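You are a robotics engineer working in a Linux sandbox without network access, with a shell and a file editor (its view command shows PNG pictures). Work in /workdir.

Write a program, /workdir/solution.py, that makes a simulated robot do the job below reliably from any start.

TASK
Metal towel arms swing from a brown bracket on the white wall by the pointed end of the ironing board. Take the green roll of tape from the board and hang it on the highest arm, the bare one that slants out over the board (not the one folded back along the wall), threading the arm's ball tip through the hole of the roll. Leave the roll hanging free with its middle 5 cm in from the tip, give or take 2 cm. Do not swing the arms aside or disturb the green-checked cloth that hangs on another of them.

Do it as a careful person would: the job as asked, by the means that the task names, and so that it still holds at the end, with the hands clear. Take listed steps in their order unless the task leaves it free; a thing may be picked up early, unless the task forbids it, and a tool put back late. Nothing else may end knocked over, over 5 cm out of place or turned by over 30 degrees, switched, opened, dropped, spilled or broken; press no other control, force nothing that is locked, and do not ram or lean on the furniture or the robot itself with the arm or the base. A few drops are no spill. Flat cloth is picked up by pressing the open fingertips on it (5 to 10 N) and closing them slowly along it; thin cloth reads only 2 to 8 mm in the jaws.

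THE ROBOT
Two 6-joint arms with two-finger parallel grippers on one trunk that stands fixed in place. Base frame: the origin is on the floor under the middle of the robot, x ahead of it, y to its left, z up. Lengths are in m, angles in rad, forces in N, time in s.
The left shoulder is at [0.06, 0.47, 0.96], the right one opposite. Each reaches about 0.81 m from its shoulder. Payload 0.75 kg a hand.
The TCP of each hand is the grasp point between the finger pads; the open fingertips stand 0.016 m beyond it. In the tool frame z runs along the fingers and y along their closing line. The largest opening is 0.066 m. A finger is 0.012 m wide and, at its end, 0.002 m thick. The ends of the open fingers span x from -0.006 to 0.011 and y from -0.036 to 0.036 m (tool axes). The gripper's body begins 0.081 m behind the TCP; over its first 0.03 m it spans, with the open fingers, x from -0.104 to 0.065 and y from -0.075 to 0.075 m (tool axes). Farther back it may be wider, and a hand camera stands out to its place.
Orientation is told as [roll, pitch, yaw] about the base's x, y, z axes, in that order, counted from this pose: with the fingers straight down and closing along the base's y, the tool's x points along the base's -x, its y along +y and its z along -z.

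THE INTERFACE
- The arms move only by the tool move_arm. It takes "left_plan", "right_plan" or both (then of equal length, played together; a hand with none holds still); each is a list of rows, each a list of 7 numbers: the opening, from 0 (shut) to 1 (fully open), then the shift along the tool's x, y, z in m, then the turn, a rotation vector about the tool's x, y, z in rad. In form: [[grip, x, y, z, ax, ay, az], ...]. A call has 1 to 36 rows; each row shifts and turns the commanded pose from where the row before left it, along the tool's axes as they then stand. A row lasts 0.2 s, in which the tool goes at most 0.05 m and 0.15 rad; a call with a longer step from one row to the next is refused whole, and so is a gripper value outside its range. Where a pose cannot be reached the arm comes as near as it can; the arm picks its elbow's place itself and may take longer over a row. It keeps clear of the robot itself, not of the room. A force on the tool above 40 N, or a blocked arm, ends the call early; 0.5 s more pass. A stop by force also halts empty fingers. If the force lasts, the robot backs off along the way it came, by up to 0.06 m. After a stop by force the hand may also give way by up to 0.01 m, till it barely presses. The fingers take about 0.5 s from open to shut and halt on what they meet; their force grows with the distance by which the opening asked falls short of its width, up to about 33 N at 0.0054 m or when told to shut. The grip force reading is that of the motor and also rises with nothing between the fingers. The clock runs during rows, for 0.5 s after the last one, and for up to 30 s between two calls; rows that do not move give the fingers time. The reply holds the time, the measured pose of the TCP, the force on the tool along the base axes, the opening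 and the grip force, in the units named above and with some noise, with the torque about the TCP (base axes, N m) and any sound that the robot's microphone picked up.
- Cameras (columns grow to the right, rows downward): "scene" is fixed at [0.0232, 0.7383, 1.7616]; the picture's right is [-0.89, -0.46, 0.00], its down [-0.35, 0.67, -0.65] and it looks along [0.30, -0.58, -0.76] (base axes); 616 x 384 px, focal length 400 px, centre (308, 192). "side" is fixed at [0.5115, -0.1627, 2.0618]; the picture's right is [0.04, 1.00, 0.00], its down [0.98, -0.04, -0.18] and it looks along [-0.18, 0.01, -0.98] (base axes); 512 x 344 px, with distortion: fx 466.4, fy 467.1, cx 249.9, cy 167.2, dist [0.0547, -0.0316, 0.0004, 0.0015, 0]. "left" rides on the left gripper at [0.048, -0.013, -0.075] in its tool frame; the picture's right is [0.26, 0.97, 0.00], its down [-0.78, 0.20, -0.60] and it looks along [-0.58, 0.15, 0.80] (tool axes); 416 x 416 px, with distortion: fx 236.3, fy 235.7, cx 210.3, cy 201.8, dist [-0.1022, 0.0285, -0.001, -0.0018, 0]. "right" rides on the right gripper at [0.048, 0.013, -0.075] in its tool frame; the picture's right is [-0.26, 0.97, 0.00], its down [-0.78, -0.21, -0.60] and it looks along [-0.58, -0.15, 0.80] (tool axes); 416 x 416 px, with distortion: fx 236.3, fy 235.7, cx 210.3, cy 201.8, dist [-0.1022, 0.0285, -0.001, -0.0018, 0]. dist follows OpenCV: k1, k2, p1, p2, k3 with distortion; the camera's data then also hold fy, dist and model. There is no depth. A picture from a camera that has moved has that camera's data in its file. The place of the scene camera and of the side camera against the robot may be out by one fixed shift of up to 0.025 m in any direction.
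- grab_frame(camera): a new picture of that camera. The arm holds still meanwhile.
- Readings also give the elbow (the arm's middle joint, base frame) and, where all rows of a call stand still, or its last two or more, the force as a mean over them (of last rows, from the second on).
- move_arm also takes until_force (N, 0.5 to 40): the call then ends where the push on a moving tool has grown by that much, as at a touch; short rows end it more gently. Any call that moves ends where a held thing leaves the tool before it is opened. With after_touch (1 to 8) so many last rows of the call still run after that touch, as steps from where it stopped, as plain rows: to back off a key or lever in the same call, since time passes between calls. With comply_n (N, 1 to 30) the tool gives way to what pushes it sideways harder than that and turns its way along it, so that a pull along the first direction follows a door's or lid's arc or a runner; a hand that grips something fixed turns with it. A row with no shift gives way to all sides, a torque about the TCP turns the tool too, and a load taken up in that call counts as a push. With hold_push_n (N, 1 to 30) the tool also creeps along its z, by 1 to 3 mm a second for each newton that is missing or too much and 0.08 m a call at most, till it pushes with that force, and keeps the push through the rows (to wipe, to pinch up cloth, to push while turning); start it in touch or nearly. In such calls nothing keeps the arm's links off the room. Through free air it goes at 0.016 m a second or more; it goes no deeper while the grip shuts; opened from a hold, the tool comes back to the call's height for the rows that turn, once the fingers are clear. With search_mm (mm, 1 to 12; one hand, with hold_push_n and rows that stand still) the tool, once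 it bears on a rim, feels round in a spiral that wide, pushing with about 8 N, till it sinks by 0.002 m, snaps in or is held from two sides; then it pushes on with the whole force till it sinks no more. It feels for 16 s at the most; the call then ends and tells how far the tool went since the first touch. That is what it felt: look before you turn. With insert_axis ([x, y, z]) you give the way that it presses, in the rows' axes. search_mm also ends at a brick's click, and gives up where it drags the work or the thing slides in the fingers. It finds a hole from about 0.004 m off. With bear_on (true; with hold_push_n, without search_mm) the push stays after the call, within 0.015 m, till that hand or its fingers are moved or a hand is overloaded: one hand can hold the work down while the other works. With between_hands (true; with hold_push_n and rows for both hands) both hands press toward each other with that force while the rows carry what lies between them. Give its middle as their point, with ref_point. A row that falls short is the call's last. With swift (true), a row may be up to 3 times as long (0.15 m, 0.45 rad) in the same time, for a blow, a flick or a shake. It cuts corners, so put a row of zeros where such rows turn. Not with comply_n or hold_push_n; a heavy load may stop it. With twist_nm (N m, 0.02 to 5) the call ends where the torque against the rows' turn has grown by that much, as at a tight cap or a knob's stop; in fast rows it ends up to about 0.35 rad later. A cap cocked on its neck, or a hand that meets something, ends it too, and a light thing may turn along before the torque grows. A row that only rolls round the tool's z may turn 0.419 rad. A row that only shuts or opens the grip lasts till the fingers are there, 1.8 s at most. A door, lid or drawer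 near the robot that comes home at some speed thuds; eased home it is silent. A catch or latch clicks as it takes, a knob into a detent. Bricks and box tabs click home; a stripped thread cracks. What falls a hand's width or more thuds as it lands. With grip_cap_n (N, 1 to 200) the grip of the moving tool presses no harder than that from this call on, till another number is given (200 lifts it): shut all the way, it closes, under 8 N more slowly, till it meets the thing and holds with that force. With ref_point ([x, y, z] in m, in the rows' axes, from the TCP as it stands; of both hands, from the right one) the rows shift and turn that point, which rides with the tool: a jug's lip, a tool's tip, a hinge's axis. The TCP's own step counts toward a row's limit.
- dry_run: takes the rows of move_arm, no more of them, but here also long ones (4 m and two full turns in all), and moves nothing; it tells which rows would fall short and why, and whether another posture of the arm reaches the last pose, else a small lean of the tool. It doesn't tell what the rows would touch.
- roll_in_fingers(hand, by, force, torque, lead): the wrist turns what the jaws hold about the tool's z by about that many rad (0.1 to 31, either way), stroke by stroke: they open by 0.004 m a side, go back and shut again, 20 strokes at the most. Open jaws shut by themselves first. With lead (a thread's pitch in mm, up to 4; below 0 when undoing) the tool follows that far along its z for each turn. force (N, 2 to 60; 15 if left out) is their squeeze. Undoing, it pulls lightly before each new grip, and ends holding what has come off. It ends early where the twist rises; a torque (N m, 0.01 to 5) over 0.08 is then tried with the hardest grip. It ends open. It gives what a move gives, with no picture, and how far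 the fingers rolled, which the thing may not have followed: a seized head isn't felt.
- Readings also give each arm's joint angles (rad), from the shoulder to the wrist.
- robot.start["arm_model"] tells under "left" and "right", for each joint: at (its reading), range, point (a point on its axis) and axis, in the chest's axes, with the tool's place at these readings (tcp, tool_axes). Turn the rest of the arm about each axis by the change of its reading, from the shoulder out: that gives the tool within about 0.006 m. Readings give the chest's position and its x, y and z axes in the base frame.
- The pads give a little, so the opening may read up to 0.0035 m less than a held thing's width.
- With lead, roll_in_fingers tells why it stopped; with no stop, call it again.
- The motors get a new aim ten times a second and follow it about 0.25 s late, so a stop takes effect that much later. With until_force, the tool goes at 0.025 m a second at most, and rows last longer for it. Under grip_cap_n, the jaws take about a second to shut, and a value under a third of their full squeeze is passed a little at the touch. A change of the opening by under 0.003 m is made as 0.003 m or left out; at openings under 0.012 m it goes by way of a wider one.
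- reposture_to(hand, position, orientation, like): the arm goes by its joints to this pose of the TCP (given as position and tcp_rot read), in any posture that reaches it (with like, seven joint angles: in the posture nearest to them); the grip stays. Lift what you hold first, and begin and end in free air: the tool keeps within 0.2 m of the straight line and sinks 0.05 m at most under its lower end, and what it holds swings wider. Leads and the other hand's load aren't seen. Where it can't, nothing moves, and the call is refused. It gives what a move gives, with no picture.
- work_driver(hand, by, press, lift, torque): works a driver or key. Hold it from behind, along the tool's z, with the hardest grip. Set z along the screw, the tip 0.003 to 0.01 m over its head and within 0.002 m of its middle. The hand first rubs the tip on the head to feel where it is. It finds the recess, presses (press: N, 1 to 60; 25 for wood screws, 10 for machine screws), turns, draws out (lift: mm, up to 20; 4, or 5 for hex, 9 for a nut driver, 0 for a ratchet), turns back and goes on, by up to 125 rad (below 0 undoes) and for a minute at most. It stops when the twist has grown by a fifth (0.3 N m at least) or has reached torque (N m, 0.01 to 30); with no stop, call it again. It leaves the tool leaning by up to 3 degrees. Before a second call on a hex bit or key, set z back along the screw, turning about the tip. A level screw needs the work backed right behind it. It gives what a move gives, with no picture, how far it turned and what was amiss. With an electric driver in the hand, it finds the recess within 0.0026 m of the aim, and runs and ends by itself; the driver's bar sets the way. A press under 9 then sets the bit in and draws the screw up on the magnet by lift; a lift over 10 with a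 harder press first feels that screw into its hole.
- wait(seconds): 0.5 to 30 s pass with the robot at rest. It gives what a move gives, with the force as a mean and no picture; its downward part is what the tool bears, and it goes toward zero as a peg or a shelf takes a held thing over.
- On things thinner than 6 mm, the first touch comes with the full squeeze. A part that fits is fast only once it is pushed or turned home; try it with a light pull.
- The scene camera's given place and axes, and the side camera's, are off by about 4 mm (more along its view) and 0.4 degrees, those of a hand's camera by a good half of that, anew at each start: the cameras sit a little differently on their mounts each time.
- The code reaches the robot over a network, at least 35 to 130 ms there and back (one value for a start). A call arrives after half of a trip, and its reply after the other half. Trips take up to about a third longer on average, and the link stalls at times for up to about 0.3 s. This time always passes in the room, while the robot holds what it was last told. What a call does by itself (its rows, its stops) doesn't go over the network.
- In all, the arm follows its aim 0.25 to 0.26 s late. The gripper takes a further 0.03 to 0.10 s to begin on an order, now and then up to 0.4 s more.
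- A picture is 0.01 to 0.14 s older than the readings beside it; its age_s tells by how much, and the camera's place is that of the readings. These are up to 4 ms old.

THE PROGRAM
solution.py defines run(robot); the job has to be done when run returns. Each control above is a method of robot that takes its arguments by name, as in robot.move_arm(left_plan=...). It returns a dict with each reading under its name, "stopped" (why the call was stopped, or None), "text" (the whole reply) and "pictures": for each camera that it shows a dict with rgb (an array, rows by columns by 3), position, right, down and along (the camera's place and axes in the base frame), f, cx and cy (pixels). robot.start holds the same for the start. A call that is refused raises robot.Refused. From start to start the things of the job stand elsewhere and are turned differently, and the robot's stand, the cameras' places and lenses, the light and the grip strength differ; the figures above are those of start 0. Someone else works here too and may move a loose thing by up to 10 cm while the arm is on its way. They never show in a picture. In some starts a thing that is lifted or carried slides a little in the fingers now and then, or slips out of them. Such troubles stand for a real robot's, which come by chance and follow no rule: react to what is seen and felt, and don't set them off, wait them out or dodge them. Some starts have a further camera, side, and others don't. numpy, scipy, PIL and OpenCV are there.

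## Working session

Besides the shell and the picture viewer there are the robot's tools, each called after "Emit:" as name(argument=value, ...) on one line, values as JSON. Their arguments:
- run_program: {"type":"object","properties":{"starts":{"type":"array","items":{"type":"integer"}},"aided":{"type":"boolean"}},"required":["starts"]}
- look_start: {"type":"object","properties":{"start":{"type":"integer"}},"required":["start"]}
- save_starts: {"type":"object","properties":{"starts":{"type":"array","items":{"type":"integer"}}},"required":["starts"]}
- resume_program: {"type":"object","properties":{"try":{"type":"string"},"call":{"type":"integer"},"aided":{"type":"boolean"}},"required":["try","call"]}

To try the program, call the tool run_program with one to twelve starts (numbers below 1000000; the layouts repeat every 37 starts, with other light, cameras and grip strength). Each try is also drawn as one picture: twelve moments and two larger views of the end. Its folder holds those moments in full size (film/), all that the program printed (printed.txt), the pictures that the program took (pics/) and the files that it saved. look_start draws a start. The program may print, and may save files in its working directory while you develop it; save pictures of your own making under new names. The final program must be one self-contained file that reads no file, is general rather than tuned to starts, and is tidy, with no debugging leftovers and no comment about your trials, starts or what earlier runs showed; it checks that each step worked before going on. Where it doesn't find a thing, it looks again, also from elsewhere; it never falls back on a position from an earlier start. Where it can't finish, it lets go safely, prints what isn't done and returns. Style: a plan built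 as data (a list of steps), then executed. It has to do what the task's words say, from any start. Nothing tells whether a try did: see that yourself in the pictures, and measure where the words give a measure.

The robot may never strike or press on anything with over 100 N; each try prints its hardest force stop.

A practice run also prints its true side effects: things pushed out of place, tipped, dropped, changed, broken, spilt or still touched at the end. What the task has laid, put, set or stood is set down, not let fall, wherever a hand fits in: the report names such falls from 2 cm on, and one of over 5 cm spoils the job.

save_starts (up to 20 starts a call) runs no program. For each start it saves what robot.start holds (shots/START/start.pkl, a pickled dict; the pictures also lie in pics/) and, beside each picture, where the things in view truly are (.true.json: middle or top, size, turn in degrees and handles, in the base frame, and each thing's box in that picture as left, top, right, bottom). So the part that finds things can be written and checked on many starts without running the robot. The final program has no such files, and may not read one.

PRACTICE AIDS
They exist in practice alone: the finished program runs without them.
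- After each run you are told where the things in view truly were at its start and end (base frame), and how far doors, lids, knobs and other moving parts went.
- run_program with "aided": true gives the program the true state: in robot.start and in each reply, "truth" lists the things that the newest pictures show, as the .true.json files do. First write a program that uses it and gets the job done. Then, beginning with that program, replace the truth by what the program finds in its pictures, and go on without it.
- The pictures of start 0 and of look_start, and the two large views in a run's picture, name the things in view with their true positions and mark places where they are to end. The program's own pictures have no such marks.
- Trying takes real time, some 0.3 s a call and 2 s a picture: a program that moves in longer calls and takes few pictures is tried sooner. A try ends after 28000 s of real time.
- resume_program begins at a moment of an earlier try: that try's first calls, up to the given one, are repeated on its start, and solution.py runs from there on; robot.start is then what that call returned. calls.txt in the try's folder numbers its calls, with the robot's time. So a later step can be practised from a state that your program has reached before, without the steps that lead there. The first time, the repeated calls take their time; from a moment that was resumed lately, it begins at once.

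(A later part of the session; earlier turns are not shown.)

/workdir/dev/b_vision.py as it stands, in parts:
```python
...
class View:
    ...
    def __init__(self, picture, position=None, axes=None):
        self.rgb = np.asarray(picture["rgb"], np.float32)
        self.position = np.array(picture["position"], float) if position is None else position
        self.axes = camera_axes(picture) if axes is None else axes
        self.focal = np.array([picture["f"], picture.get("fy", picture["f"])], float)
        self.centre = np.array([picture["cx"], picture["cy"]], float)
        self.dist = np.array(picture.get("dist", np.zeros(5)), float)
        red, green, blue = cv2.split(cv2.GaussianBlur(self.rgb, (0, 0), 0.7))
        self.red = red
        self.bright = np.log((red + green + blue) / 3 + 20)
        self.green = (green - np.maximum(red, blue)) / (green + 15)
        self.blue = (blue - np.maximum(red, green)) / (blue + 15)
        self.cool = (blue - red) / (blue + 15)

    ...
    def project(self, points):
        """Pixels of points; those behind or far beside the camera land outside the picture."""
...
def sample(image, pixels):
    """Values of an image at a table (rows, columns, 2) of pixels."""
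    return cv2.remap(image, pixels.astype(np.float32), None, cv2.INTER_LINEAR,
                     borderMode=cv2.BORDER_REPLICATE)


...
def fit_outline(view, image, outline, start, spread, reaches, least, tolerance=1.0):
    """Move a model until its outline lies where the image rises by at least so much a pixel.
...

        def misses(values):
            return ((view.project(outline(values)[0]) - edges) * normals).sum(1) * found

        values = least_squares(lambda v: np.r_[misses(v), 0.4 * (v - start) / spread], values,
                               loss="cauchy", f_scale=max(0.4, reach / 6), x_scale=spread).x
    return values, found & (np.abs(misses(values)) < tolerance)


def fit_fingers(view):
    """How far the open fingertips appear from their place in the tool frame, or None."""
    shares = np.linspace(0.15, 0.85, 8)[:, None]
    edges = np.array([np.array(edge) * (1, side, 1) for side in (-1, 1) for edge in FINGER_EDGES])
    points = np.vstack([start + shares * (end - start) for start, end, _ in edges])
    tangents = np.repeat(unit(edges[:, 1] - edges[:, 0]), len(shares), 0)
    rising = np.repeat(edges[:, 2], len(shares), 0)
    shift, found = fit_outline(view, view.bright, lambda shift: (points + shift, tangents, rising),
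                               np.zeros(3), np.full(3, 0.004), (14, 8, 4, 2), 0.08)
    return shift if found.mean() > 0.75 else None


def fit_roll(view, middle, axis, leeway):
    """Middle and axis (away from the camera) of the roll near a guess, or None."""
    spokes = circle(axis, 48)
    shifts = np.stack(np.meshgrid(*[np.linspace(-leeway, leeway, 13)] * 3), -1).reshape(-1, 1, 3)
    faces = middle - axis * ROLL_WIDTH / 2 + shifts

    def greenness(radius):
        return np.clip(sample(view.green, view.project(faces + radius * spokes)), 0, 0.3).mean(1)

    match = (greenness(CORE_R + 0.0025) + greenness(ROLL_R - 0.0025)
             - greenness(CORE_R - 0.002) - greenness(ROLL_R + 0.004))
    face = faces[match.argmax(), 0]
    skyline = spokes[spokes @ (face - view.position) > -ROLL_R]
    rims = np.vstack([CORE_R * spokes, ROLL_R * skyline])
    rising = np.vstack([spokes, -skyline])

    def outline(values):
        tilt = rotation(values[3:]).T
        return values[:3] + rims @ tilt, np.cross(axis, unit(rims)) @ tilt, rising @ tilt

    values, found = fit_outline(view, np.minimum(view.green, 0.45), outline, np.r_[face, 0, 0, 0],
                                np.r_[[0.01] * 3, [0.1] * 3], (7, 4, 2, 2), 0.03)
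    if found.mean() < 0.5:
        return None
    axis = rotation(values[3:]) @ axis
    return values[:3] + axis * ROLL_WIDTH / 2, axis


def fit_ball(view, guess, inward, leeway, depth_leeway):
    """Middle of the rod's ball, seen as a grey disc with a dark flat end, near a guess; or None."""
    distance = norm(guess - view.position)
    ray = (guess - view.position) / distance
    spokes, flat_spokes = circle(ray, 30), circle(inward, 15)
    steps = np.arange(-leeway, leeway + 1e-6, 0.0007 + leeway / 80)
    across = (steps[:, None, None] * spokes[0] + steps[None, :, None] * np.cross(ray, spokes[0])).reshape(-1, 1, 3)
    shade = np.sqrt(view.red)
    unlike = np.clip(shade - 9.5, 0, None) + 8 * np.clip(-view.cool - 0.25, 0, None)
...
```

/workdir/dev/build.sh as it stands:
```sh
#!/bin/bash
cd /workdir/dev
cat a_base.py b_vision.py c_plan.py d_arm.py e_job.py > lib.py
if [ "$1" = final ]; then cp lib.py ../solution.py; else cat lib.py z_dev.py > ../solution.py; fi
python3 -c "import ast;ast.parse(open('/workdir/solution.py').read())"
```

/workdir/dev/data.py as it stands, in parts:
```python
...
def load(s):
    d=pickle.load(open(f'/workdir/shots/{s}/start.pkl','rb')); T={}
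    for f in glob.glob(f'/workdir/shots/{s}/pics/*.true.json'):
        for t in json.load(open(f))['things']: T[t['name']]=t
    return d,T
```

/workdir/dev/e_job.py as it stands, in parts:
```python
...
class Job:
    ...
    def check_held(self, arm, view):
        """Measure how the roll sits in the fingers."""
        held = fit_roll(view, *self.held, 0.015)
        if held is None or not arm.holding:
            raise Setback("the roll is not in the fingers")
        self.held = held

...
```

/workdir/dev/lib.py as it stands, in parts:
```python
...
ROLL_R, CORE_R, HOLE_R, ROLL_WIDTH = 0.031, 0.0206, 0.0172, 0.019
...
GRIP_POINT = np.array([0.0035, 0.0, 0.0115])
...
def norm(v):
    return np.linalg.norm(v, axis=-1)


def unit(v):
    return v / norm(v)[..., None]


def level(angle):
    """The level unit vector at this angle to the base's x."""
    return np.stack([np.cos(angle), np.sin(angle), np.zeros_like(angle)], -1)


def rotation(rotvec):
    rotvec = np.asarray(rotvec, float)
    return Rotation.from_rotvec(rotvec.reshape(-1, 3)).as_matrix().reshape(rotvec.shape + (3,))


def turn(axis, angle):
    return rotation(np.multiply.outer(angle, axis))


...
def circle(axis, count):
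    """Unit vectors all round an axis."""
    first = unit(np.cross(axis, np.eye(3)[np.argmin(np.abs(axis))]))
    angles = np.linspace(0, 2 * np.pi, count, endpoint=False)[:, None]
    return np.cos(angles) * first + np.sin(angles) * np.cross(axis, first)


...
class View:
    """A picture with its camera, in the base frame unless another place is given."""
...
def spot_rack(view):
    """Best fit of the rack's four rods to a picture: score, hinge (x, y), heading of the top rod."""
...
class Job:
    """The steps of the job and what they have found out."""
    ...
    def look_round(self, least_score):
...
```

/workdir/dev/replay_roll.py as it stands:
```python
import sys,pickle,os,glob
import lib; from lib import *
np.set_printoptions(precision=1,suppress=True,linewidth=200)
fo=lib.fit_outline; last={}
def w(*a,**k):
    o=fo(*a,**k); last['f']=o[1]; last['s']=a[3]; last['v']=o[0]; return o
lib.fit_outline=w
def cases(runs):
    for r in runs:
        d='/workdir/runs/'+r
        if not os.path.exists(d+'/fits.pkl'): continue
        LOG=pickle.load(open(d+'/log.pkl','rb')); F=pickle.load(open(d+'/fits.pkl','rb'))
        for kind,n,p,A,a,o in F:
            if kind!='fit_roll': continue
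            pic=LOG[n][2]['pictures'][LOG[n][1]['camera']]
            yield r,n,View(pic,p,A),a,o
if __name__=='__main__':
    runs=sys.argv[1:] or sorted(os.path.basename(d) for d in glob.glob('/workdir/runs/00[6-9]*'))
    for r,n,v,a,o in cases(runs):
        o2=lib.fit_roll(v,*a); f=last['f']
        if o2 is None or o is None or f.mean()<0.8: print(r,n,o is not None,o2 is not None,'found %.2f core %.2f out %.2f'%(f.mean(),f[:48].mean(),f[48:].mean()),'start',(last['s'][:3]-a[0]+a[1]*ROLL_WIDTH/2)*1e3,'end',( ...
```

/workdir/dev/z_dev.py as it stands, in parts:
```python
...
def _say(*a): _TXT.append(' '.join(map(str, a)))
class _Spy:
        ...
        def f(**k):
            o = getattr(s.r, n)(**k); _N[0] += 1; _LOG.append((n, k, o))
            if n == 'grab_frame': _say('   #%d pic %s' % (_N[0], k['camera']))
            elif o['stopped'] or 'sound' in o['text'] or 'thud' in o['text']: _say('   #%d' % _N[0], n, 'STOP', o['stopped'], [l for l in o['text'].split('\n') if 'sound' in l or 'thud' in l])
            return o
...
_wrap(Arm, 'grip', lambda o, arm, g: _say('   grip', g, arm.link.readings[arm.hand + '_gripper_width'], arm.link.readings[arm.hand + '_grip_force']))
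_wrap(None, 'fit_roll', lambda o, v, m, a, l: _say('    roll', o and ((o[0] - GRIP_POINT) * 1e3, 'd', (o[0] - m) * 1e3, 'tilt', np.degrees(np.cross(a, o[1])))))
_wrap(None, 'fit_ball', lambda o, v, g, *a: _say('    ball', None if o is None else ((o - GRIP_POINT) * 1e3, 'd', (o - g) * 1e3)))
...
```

```bash
cd /workdir/dev; cat > /tmp/dbg.py <<'E'
import sys; sys.path.insert(0,'/workdir/dev')
from replay_roll import *
ls=lib.least_squares
def l2(f,x,**k):
    r=ls(f,x,**k); print('  ',np.r_[(r.x-x)[:3]*1e3,np.degrees(r.x-x)[3:]],r.nfev,r.status,'cost',r.cost, 'res0',np.round(f(x)[:96:6],1)); return r
lib.least_squares=l2
for r,n,v,a,o in cases(['007_start28','007_start9']):
    if o is None: print(r,n,a); lib.fit_roll(v,*a)
E
python3 /tmp/dbg.py
```

```text
007_start28 33 (array([0., 0., 0.]), array([-0.5,  0. ,  0.8]), 0.015)
   [-0.2 -0.   0.1 -3.1  1.9  5.4] 60 2 cost 16.57539430325465 res0 [-0.4 -0.4  0.  -0.2 -0.4 -0.4  0.2  0.  -1.6 -1.4  1.2 -0.2 -0.4 -0.8 -0.8 -2. ]
   [ 20.   -6.3 -39.4  31.7   0.  -48.9] 51 2 cost 8.724297865451321 res0 [-0.2 -0.2 -0.2  0.2 -0.2 -0.2 -0.2 -0.2 -1.  -1.2  0.4  0.4 -1.2 -1.2 -0.2 -1.2]
   [  8.3  -2.2 -17.5 -27.7   0.8  44. ] 49 2 cost 0.5182269540339426 res0 [ 0. -0.  0.  0. -0.  0.  0.  0.  0.  0. -0.  0.  0. -0. -0.  0.]
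   [ 0.3 -0.8  1.2 -1.1 -2.9 -0.6] 19 2 cost 0.5064630379084909 res0 [-0.  0. -0. -0.  0.  0.  0. -0.  0. -0.  0. -0.  0. -0.  0. -0.]
007_start28 59 (array([0., 0., 0.]), array([-0.5,  0. ,  0.9]), 0.015)
   [-0.   0.  -2.2  2.5 -0.8 -4.6] 39 2 cost 20.68629031635266 res0 [-4.  -2.8 -0.6  1.4  1.6  0.2 -2.2 -4.   3.8  2.2  2.6 -1.8 -2.4 -1.2  4.4  2.6]
   [ 0.3 -0.4 -1.  -7.4  1.4  6.7] 16 2 cost 14.020450790824286 res0 [-0.4 -0.2 -0.4  0.  -0.2 -0.4  0.  -0.6 -1.  -0.6  0.2 -1.  -0.8 -1.   1.  -1.4]
   [ 12.9  -3.8 -24.8  23.8  -2.4 -39.9] 105 2 cost 2.952354919569257 res0 [ 0.4  0.6  0.6  0.4  0.2  0.4  0.4  0.4 -1.2 -1.   1.  -1.  -1.2 -1.4 -0.8 -1.4]
   [ 10.5  -0.5 -17.3 -18.2   2.   37. ] 45 2 cost 0.4148975955851095 res0 [ 0.  0.  0.  0.  0.  0. -0.  0. -0.  0. -0. -0. -0. -0.  0. -0.]
007_start28 90 (array([0., 0., 0.]), array([-0.5,  0. ,  0.8]), 0.015)
   [ 22.   -6.7 -42.2 -31.8   5.2  51.9] 182 2 cost 15.365042844692109 res0 [-0.4 -0.4 -0.2 -0.2 -0.4 -0.2  0.  -0.4 -1.6 -0.6  1.8 -0.2 -0.4 -1.4 -0.2 -2.2]
   [ 10.7  -3.2 -19.5  27.7  -2.8 -51.4] 58 2 cost 1.9093942473484564 res0 [ 0.   0.  -0.   0.  -0.   0.   0.   0.   0.   0.  -0.   0.   0.   0.   0.   2.4]
   [-33.1   8.8   4.2   4.1  -2.5  -0.5] 35 2 cost 0.2831172814734323 res0 [-0.  0. -0. -0.  0.  0. -0.  0.  0.  0.  0.  0.  0.  0.  0. -0.]
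   [-0.3  0.3  0.7 -1.6 -1.4 -0.9] 27 2 cost 0.8389336581510064 res0 [ 1.4  0.   0.   0.  -0.   0.   0.  -0.  -0.  -0.   0.   0.   0.  -0.   0.   0. ]
007_start9 34 (array([0., 0., 0.]), array([-0.4, -0. ,  0.9]), 0.015)
   [ 12.2  -3.7 -21.8 -15.6   4.2  37.2] 112 2 cost 10.531227374590843 res0 [ 1.4  0.8 -1.  -2.2 -4.  -4.2 -2.6  0.2 -2.6  2.4  2.   3.6  5.6  5.2  2.6 -1.4]
   [-20.2  -0.8  12.2  15.   -4.9 -36.2] 36 2 cost 0.129845441927712 res0 [-0.  0. -0.  0. -0.  0.  0.  0.  0. -0. -0.  0.  0. -0. -0. -0.]
   [0.5 0.5 0.  4.1 0.9 0.1] 20 2 cost 0.36164132811155253 res0 [ 0.   0.   0.   0.   0.   0.   0.  -0.  -0.  -0.  -0.  -0.  -0.   0.  -1.4 -0. ]
   [ 1.3 -0.2 -2.8  3.8  4.8  0.2] 24 2 cost 0.9883788856086014 res0 [ 0.   0.   0.   0.  -0.   0.   1.2  0.   0.  -0.   0.  -0.  -0.   0.   0.4  0. ]
```

```bash
cd /workdir/dev; cp b_vision.py /tmp/b_vision_old.py; python3 - <<'E'
s=open('b_vision.py').read()
old=s[s.index("        def misses(values):\n            return ((view.project(outline"):s.index("def fit_fingers")]
new='''        def misses(values):
            return ((view.project(outline(values)[0]) - edges) * normals).sum(1)

        for _ in range(6):
            miss = misses(values)
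            effects = np.array([misses(values + 0.01 * step) - miss for step in np.diag(spread)]) / 0.01
            weighted = effects * found / (1 + (miss / max(0.4, reach / 5)) ** 2)
            values = values - spread * np.linalg.solve(weighted @ effects.T + 0.16 * np.eye(len(spread)),
                                                       weighted @ miss + 0.16 * (values - start) / spread)
    return values, found & (np.abs(misses(values)) < tolerance)


'''
s=s.replace(old,new)
old=s[s.index("def fit_roll"):s.index("def fit_ball")]
new='''def fit_roll(view, middle, axis, leeway, tilts=(0,)):
    """Middle and axis (away from the camera) of the roll near a guess, or None.

    It is looked for at each of some tilts about the y axis, on which it can swivel in the fingers.
    """
    shifts = np.stack(np.meshgrid(*[np.linspace(-leeway, leeway, 13)] * 3), -1).reshape(-1, 1, 3)
    greenness = np.clip(view.green, 0, 0.3)
    matches = []
    for way in turn(Y, np.array(tilts)) @ axis:
        faces = middle - way * ROLL_WIDTH / 2 + shifts
        match = sum(sign * sample(greenness, view.project(faces + radius * circle(way, 32))).mean(1) for sign, radius in (
            (-1, CORE_R - 0.002), (1, CORE_R + 0.0025), (1, ROLL_R - 0.0025), (-1, ROLL_R + 0.004)))
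        matches.append((match.max(), faces[match.argmax(), 0], way))
    match, face, axis = max(matches, key=lambda match: match[0])
    if match < 0.1:
        return None
    spokes = circle(axis, 48)
    skyline = spokes[spokes @ (face - view.position) > -ROLL_R]
    rims = np.vstack([CORE_R * spokes, ROLL_R * skyline])
    rising = np.vstack([spokes, -skyline])
    paint = np.median(sample(view.chroma, view.project(face + (CORE_R + ROLL_R) / 2 * spokes[None])))

    def tilt(values):
        return rotation(values[3] * spokes[0] + values[4] * spokes[12]).T

    def outline(values):
        return values[:3] + rims @ tilt(values), np.cross(axis, unit(rims)) @ tilt(values), rising @ tilt(values)

    values, found = fit_outline(view, view.chroma / max(paint, 5), outline, np.r_[face, 0, 0],
                                np.array([0.01, 0.01, 0.01, 0.1, 0.1]), (7, 4, 2, 2), 0.08)
    if found.mean() < 0.5:
        return None
    axis = axis @ tilt(values)
    return values[:3] + axis * ROLL_WIDTH / 2, axis


'''
s=s.replace(old,new)
s=s.replace("        self.blue = (blue","        self.chroma = green - (red + blue) / 2\n        self.blue = (blue")
open('b_vision.py','w').write(s)
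E
./build.sh; cat > /tmp/cmp.py <<'E'
import sys,time; sys.path.insert(0,'/workdir/dev')
from replay_roll import *
runs=sorted(os.path.basename(d) for d in glob.glob('/workdir/runs/00[6-9]*'))
D=[];T=[]
for r,n,v,a,o in cases(runs):
    last['f']=np.zeros(96); t=time.time()
    o2=lib.fit_roll(v,*a[:3]); f=last['f']; T.append(time.time()-t)
    if o and o2: D.append(np.r_[(o2[0]-o[0])*1e3,np.degrees(np.cross(o[1],o2[1])),f.mean(),norm(o[0]-GRIP_POINT)])
    if o2 is None or o is None or f.mean()<0.8: print(r,n,o is not None,o2 is not None,'found %.2f core %.2f out %.2f'%(f.mean(),f[:48].mean(),f[48:].mean()),o2 and ((o2[0]-a[0])*1e3,np.degrees(np.cross(a[1],o2[1]))))
D=np.array(D); np.set_printoptions(precision=2)
for m in (D[:,7]<0.01,(D[:,7]>0.01)&(D[:,7]<0.07),D[:,7]>0.07): print(m.sum(),D[m].mean(0),D[m].std(0),np.abs(D[m]).max(0))
print(np.mean(T))
E
python3 /tmp/cmp.py
```

```text
006_start21 20 False False found 0.00 core 0.00 out 0.00 None
006_start3 94 False False found 0.00 core 0.00 out 0.00 None
007_start14 35 False True found 0.99 core 1.00 out 0.98 (array([-0.2, -0.1,  0.1]), array([0.9, 2.2, 0.7]))
007_start28 33 False True found 1.00 core 1.00 out 1.00 (array([-0.1, -0. ,  0.6]), array([0.8, 2.4, 0.5]))
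007_start28 59 False True found 1.00 core 1.00 out 1.00 (array([-0.2,  0.1,  0.4]), array([-0.1, -0.4, -0. ]))
007_start28 90 False True found 1.00 core 1.00 out 1.00 (array([-0. , -0.2,  0.3]), array([2.4, 1.8, 1.4]))
007_start9 34 False True found 0.99 core 1.00 out 0.98 (array([ 0.2, -0.2,  3. ]), array([0.3, 4.8, 0.2]))
163 [-0.02 -0.01  0.06  0.26  0.24  0.13  0.98  0.  ] [0.09 0.09 0.23 0.89 0.84 0.51 0.04 0.  ] [0.33 0.38 1.92 3.86 2.89 2.26 1.   0.  ]
60 [-0.1   0.03  0.45  0.04  0.14  0.    0.99  0.04] [0.1  0.08 0.29 0.36 0.38 0.18 0.01 0.01] [0.39 0.24 1.19 1.   1.08 0.58 1.   0.06]
40 [-0.53  0.07  0.87 -0.   -0.59  0.02  1.    0.11] [0.63 0.29 1.13 1.24 1.38 0.67 0.01 0.  ] [1.5  0.73 2.55 2.73 3.21 2.02 1.   0.12]
0.0380477092884205
```

```bash
cd /workdir/dev; ls ../runs/007_start9; cat ../runs/007_start9/printed.txt; grep -A8 'left the tool' ../runs/007_start9/trace.txt | cut -c1-200 | head -30; python3 - <<'E'
import pickle,numpy as np,glob
for d in sorted(glob.glob('/workdir/runs/00[5-9]*')):
    L=pickle.load(open(d+'/log.pkl','rb'))
    for i,(n,k,o) in enumerate(L):
        if o.get('stopped') and 'left the tool' in o['stopped']:
            h='left' if 'left_plan' in k else 'right'
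            print(d,i,o['t'],o['stopped'][:20],len(k[h+'_plan']),L[i-1][2][h+'_position'],o[h+'_position'],o[h+'_tcp_rot']); print(o['text'][-300:])
E
```

```text
calls.txt
film
film.png
fits.pkl
log.pkl
pics
printed.txt
solution.py
trace.txt
Could not line the roll up: the roll is not in the fingers.
Could not line the roll up: move_arm was stopped: stopped in row 8 (left hand): the held thing left the tool; the commanded pose is now the measured one.
The roll hangs 0.055 m in from the tip.
   #59 move_arm STOP stopped in row 8 (left hand): the held thing left the tool; the commanded pose is now the measured one []
SETBACK move_arm was stopped: stopped in row 8 (left hand): the held thing left the tool; the commanded pose is now the measured one
STEP make_safe #59
   grip 1 0.066 0.1
STEP survey #61
   #62 pic scene
   #63 pic side
   #64 pic left
   #65 pic right
  room (array([ 393.2,  -19.8, 1066.5]), np.float64(141.0)) [484.9 244.1 888.5] [array([413.1, 319.6])]
/workdir/runs/006_start3 50 85.5 stopped in row 9 (le 10 [0.4221, 0.1941, 0.8979] [0.4202, 0.1949, 0.9407] [-0.005, 0.358, -2.864]
w: [0.0521, -0.4911, 1.2651]
left joints allow a turn about the tool's z of: [1.047, -4.887]
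chest position: [0.0001, 0.0002, 0.9599]
chest axes: [[1.0, 0.0, 0.0], [0.0, 1.0, 0.0], [0.0, 0.0, 1.0]]
stopped in row 9 (left hand): the held thing left the tool; the commanded pose is now the measured one
/workdir/runs/007_start3 58 99.7 stopped in row 6 (ri 9 [0.3786, 0.0261, 0.8996] [0.3796, 0.0244, 0.9276] [-0.011, 0.539, -1.733]
 [0.1881, -0.3049, 1.1829]
right joints allow a turn about the tool's z of: [0.524, -5.411]
chest position: [0.0001, 0.0002, 0.9599]
chest axes: [[1.0, 0.0, 0.0], [0.0, 1.0, 0.0], [0.0, 0.0, 1.0]]
stopped in row 6 (right hand): the held thing left the tool; the commanded pose is now the measured oneTraceback (most recent call last):
  File "<stdin>", line 7, in <module>
KeyError: 'left_position'
```

```bash
cd /workdir/dev; python3 - <<'E'
import pickle,numpy as np,glob
L=pickle.load(open('/workdir/runs/007_start9/log.pkl','rb'))
for i in (56,57,59,60,61):
    n,k,o=L[i]; print(i,n,o['t'],len(k.get('left_plan',[])),o['left_position'],o['left_tcp_rot'],o['left_gripper_width'],[ (a,b) for a,b in o.items() if 'sound' in a])
print(L[59][2]['text'][:900]); print(L[58][2].keys()); print(L[59][2].keys())
E
```

```text
56 move_arm 96.2 4 [0.5055, 0.3308, 0.9044] [-0.049, 0.454, 0.92] 0.0605 []
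57 move_arm 99.3 10 [0.505, 0.3307, 0.9515] [-0.051, 0.449, 0.92] 0.0592 []
59 move_arm 103.1 28 [0.4808, 0.2218, 1.0013] [-0.112, -0.063, 0.642] 0.0182 []
60 reposture_to 103.9 0 [0.4796, 0.2218, 1.0013] [-0.108, -0.059, 0.642] 0.0 []
61 move_arm 106.1 4 [0.4799, 0.2218, 1.0019] [-0.11, -0.061, 0.642] 0.066 []
t: 103.1
left_position: [0.4808, 0.2218, 1.0013]
left_tcp_rot: [-0.112, -0.063, 0.642]
left_wrist_force: [0.1, 1.4, -1.3]
left_moment: [-0.26, -0.27, -0.03]
left_gripper_width: 0.0182
left_grip_force: 0.0
left_joint angles: [0.539, 0.368, 0.0, 1.265, -0.016, 1.381, 1.18]
left_elbow: [0.2, 0.3861, 1.2178]
right_position: [0.2517, -0.2755, 1.1352]
right_tcp_rot: [-0.004, -0.019, 0.796]
right_wrist_force: [0.3, 0.4, -1.3]
right_moment: [0.04, 0.03, 0.02]
right_gripper_width: 0.066
right_grip_force: 0.1
right_joint angles: [0.796, -0.269, 0.0, 1.606, -0.003, 1.787, -0.002]
right_elbow: [0.0441, -0.4861, 1.2649]
left joints allow a turn about the tool's z of: [4.189, -1.745]
chest position: [-0.0001, -0.0, 0.9601]
chest axes: [[1.0, 0.0, 0.0], [0.0, 1.0, 0.0], [0.0, 0.0, 1.0]]
stopped in row 8 (left hand): the held thing left the tool; the commanded pose is now the measured one
dict_keys(['stopped', 'text', 'taken', 'pictures'])
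dict_keys(['stopped', 'text', 't', 'left_position', 'left_tcp_rot', 'left_wrist_force', 'left_moment', 'left_gripper_width', 'left_grip_force', 'left_joint angles', 'left_elbow', 'right_position', 'right_tcp_rot', 'right_wrist_force', 'right_moment', 'right_gripper_width', 'right_grip_force', 'right_joint angles', 'right_elbow', "left joints allow a turn about the tool's z of", 'chest position', 'chest axes', 'stopped in row 8 (left hand)', 'pictures'])
```

View /workdir/runs/007_start9/film.png

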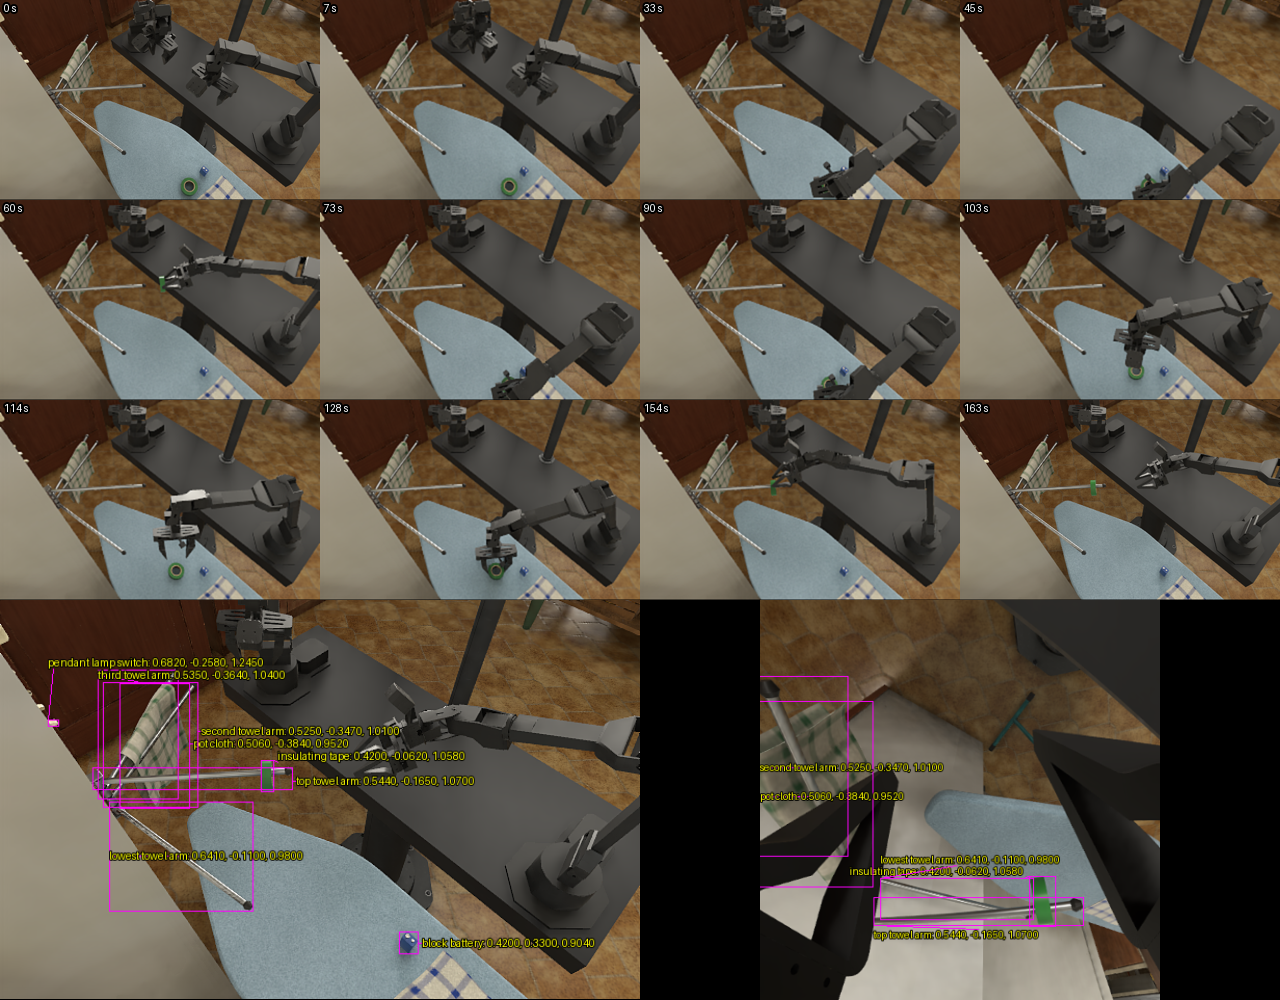

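```bash
cd /workdir/dev; python3 - <<'E'
s=open('e_job.py').read()
s=s.replace("held = fit_roll(view, *self.held, 0.015)","held = fit_roll(view, *self.held, 0.015, tilts=(-0.35, 0, 0.35))")
open('e_job.py','w').write(s)
s=open('z_dev.py').read()
s=s.replace("lambda o, v, m, a, l: _say('    roll'","lambda o, v, m, a, l, **k: _say('    roll'")
open('z_dev.py','w').write(s)
E
./build.sh; cat data.py t_vis.py; ls ../shots | wc -l
```

```text
import pickle,json,glob,numpy as np
def load(s):
    d=pickle.load(open(f'/workdir/shots/{s}/start.pkl','rb')); T={}
    for f in glob.glob(f'/workdir/shots/{s}/pics/*.true.json'):
        for t in json.load(open(f))['things']: T[t['name']]=t
    return d,T
from lib import *; from data import load
import sys,time
from multiprocessing import Pool
cv2.setNumThreads(1)
def f(s):
    d,T=load(s); line='%2d'%s; bat=T.get('block battery'); roll=np.array(T['insulating tape']['centre'])
    for cam in ('scene','side','left','right'):
        v=View(d['pictures'][cam]); r=spot_roll(v); c=spot_clutter(v,roll)
        line+=' | '+('%4.0f %4.0f s%.1f'%(*((r[0]-roll)[:2]*1000),r[1]) if r else ' '*14)
        line+=' %-12s'%(' '.join('(%.0f %.0f)'%tuple((p-(bat['centre'][:2] if bat else 0))*1000) for p in c))
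    return line
with Pool(2) as p:
    for l in p.imap(f,range(40)): print(l)
40
```

```bash
cd /workdir/dev; cat > t_first.py <<'E'
from lib import *; from data import load
import sys,time,os
from multiprocessing import Pool
cv2.setNumThreads(1)
class R:
    class Refused(Exception): pass
    def __init__(s,d): s.start=d
    def grab_frame(s,camera): return s.start
def f(s):
    d,T=load(s); job=Job(R(d)); t=time.time(); ok=job.look_round(1.25+0.035*6); r=job.room
    roll=np.array(T['insulating tape']['centre']) if 'insulating tape' in T else None
    top=np.array(T['top towel arm']['centre']) if 'top towel arm' in T else None
    sc=[round(spot_rack(View(d['pictures'][c]))[0],2) for c in job.cameras]
    return '%d %s %s cams %s rack %s roll %s free %d  %.1fs'%(s,'ok ' if ok else 'NO ',sc,len(job.cameras),None if r.hinge is None or top is None else np.round((r.hinge+0.163*level(r.heading)-top)[:2]*1e3),None if r.roll is None or roll is None else np.round((r.roll-roll)[:2]*1e3),0 if r.free_spots is None else len(r.free_spots),time.time()-t)
with Pool(2) as p:
    for l in p.imap(f,[int(a) for a in sys.argv[1:]] or range(40)): print(l)
E
python3 t_first.py
```

```text
0 ok  [1.77, 1.52] cams 2 rack [-9. 18.] roll [1. 9.] free 17  8.5s
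1 ok  [2.2, 1.74] cams 2 rack [ 9. 18.] roll [ 3. -3.] free 23  8.5s
2 ok  [2.17, 2.16] cams 2 rack [ -3. -12.] roll [  3. -10.] free 19  8.3s
3 ok  [2.4, 1.67] cams 2 rack [11. 22.] roll [ 5. -5.] free 21  8.1s
4 ok  [1.97, 1.44] cams 2 rack [ 9. -0.] roll [  5. -11.] free 27  8.3s
5 ok  [2.2, 1.62] cams 2 rack [7. 2.] roll [7. 1.] free 16  8.4s
6 ok  [1.83, 1.61] cams 2 rack [-3. 16.] roll [-12.  -2.] free 27  7.9s
7 ok  [1.93, 1.84] cams 2 rack [-6. 13.] roll [-10.  -5.] free 21  8.2s
8 ok  [1.8, 1.84] cams 2 rack [-19.   6.] roll [-16.  -3.] free 29  7.8s
9 ok  [2.15, 1.68] cams 2 rack [ 9. 24.] roll [ 8. -2.] free 21  7.7s
10 ok  [2.17, 1.68] cams 2 rack [-11.  12.] roll [-12.  -2.] free 29  7.5s
11 ok  [2.05, 1.92] cams 2 rack [-7. 12.] roll [-13.  -3.] free 25  7.5s
12 ok  [1.75, 1.79] cams 2 rack [ -1. -10.] roll [  4. -15.] free 18  8.2s
13 ok  [1.82, 1.66] cams 2 rack [ 3. -6.] roll [-3. -8.] free 24  8.5s
14 ok  [1.57, 1.53] cams 2 rack [-4. 17.] roll [-4.  8.] free 25  8.3s
15 ok  [1.96, 1.79] cams 2 rack None roll [-10.   8.] free 20  8.3s
16 ok  [1.94, 1.51] cams 2 rack [-7.  4.] roll [-2. -6.] free 11  8.6s
17 ok  [2.33, 1.79] cams 2 rack [-11.  12.] roll [-5. -1.] free 13  8.6s
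18 ok  [1.96, 1.96] cams 2 rack [-4. 19.] roll [-13.   7.] free 25  8.5s
19 ok  [2.07, 1.29] cams 2 rack [ 9. 12.] roll [ 8. 13.] free 22  8.6s
20 ok  [2.2, 1.08] cams 2 rack None roll [-10.  -1.] free 23  8.0s
21 ok  [2.38, 2.22] cams 2 rack [-3. 16.] roll [ 4. 11.] free 18  8.0s
22 ok  [2.15, 2.02] cams 2 rack [-11.   6.] roll [-10.  -7.] free 30  8.7s
23 ok  [2.03, 2.08] cams 2 rack [9. 8.] roll [12.  7.] free 26  9.0s
24 ok  [1.59, 1.93] cams 2 rack [-1. -8.] roll [  1. -14.] free 15  9.0s
25 ok  [2.46, 1.64] cams 2 rack [-5. 18.] roll [ 2. 12.] free 16  9.0s
26 ok  [2.12, 1.83] cams 2 rack [17.  8.] roll [ 13. -10.] free 15  9.0s
27 ok  [2.19, 1.97] cams 2 rack [ 3. 20.] roll [-7.  5.] free 34  8.8s
28 ok  [2.04, 1.56] cams 2 rack None roll [  8. -12.] free 27  8.9s
29 ok  [1.97, 1.99] cams 2 rack [-5.  8.] roll [-4.  3.] free 25  8.2s
30 ok  [2.19, 1.52] cams 2 rack [ 3. 10.] roll [-9. -4.] free 27  8.7s
31 ok  [1.89, 1.96] cams 2 rack [-17.   2.] roll [-7. -5.] free 12  8.2s
32 ok  [2.26, 1.52] cams 2 rack [17. 14.] roll [16.  0.] free 21  8.1s
33 ok  [1.76, 1.85] cams 2 rack [ 7. -6.] roll [10. -7.] free 17  8.4s
34 ok  [2.34, 2.04] cams 2 rack [-7.  6.] roll [-11.   3.] free 30  9.0s
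35 ok  [1.5, 1.6] cams 2 rack [ 3. -6.] roll [  3. -10.] free 15  9.1s
36 ok  [2.17, 1.34] cams 2 rack [-15.  24.] roll [-9.  1.] free 29  9.1s
37 ok  [1.91, 1.79] cams 2 rack [ 9. 12.] roll [9. 0.] free 19  9.3s
38 ok  [1.98, 1.69] cams 2 rack [-5. 24.] roll [-12.   1.] free 22  9.9s
39 ok  [1.93, 2.03] cams 2 rack [-13.  -2.] roll [-12.  -6.] free 22  8.7s
```

```bash
cd /workdir/dev; sed -e "s/d,T=load(s); job/d,T=load(s); d['pictures'].pop('side',None); job/" t_first.py > t_first2.py; python3 t_first2.py | awk '{print}' | grep -v '^[0-9]* ok.*free [12][0-9]'
```

```text
4 ok  [1.97] cams 1 rack [ 9. -0.] roll [  9. -12.] free 7  4.8s
15 ok  [1.96] cams 1 rack None roll [-14.  14.] free 5  4.9s
21 ok  [2.38] cams 1 rack [-3. 16.] roll [ 4. 11.] free 8  4.4s
22 ok  [2.15] cams 1 rack [-11.   6.] roll [-11.  -1.] free 30  4.5s
27 ok  [2.19] cams 1 rack [ 3. 20.] roll [ 5. 15.] free 34  4.6s
37 ok  [1.91] cams 1 rack [ 9. 12.] roll [7. 5.] free 9  8.0s
```

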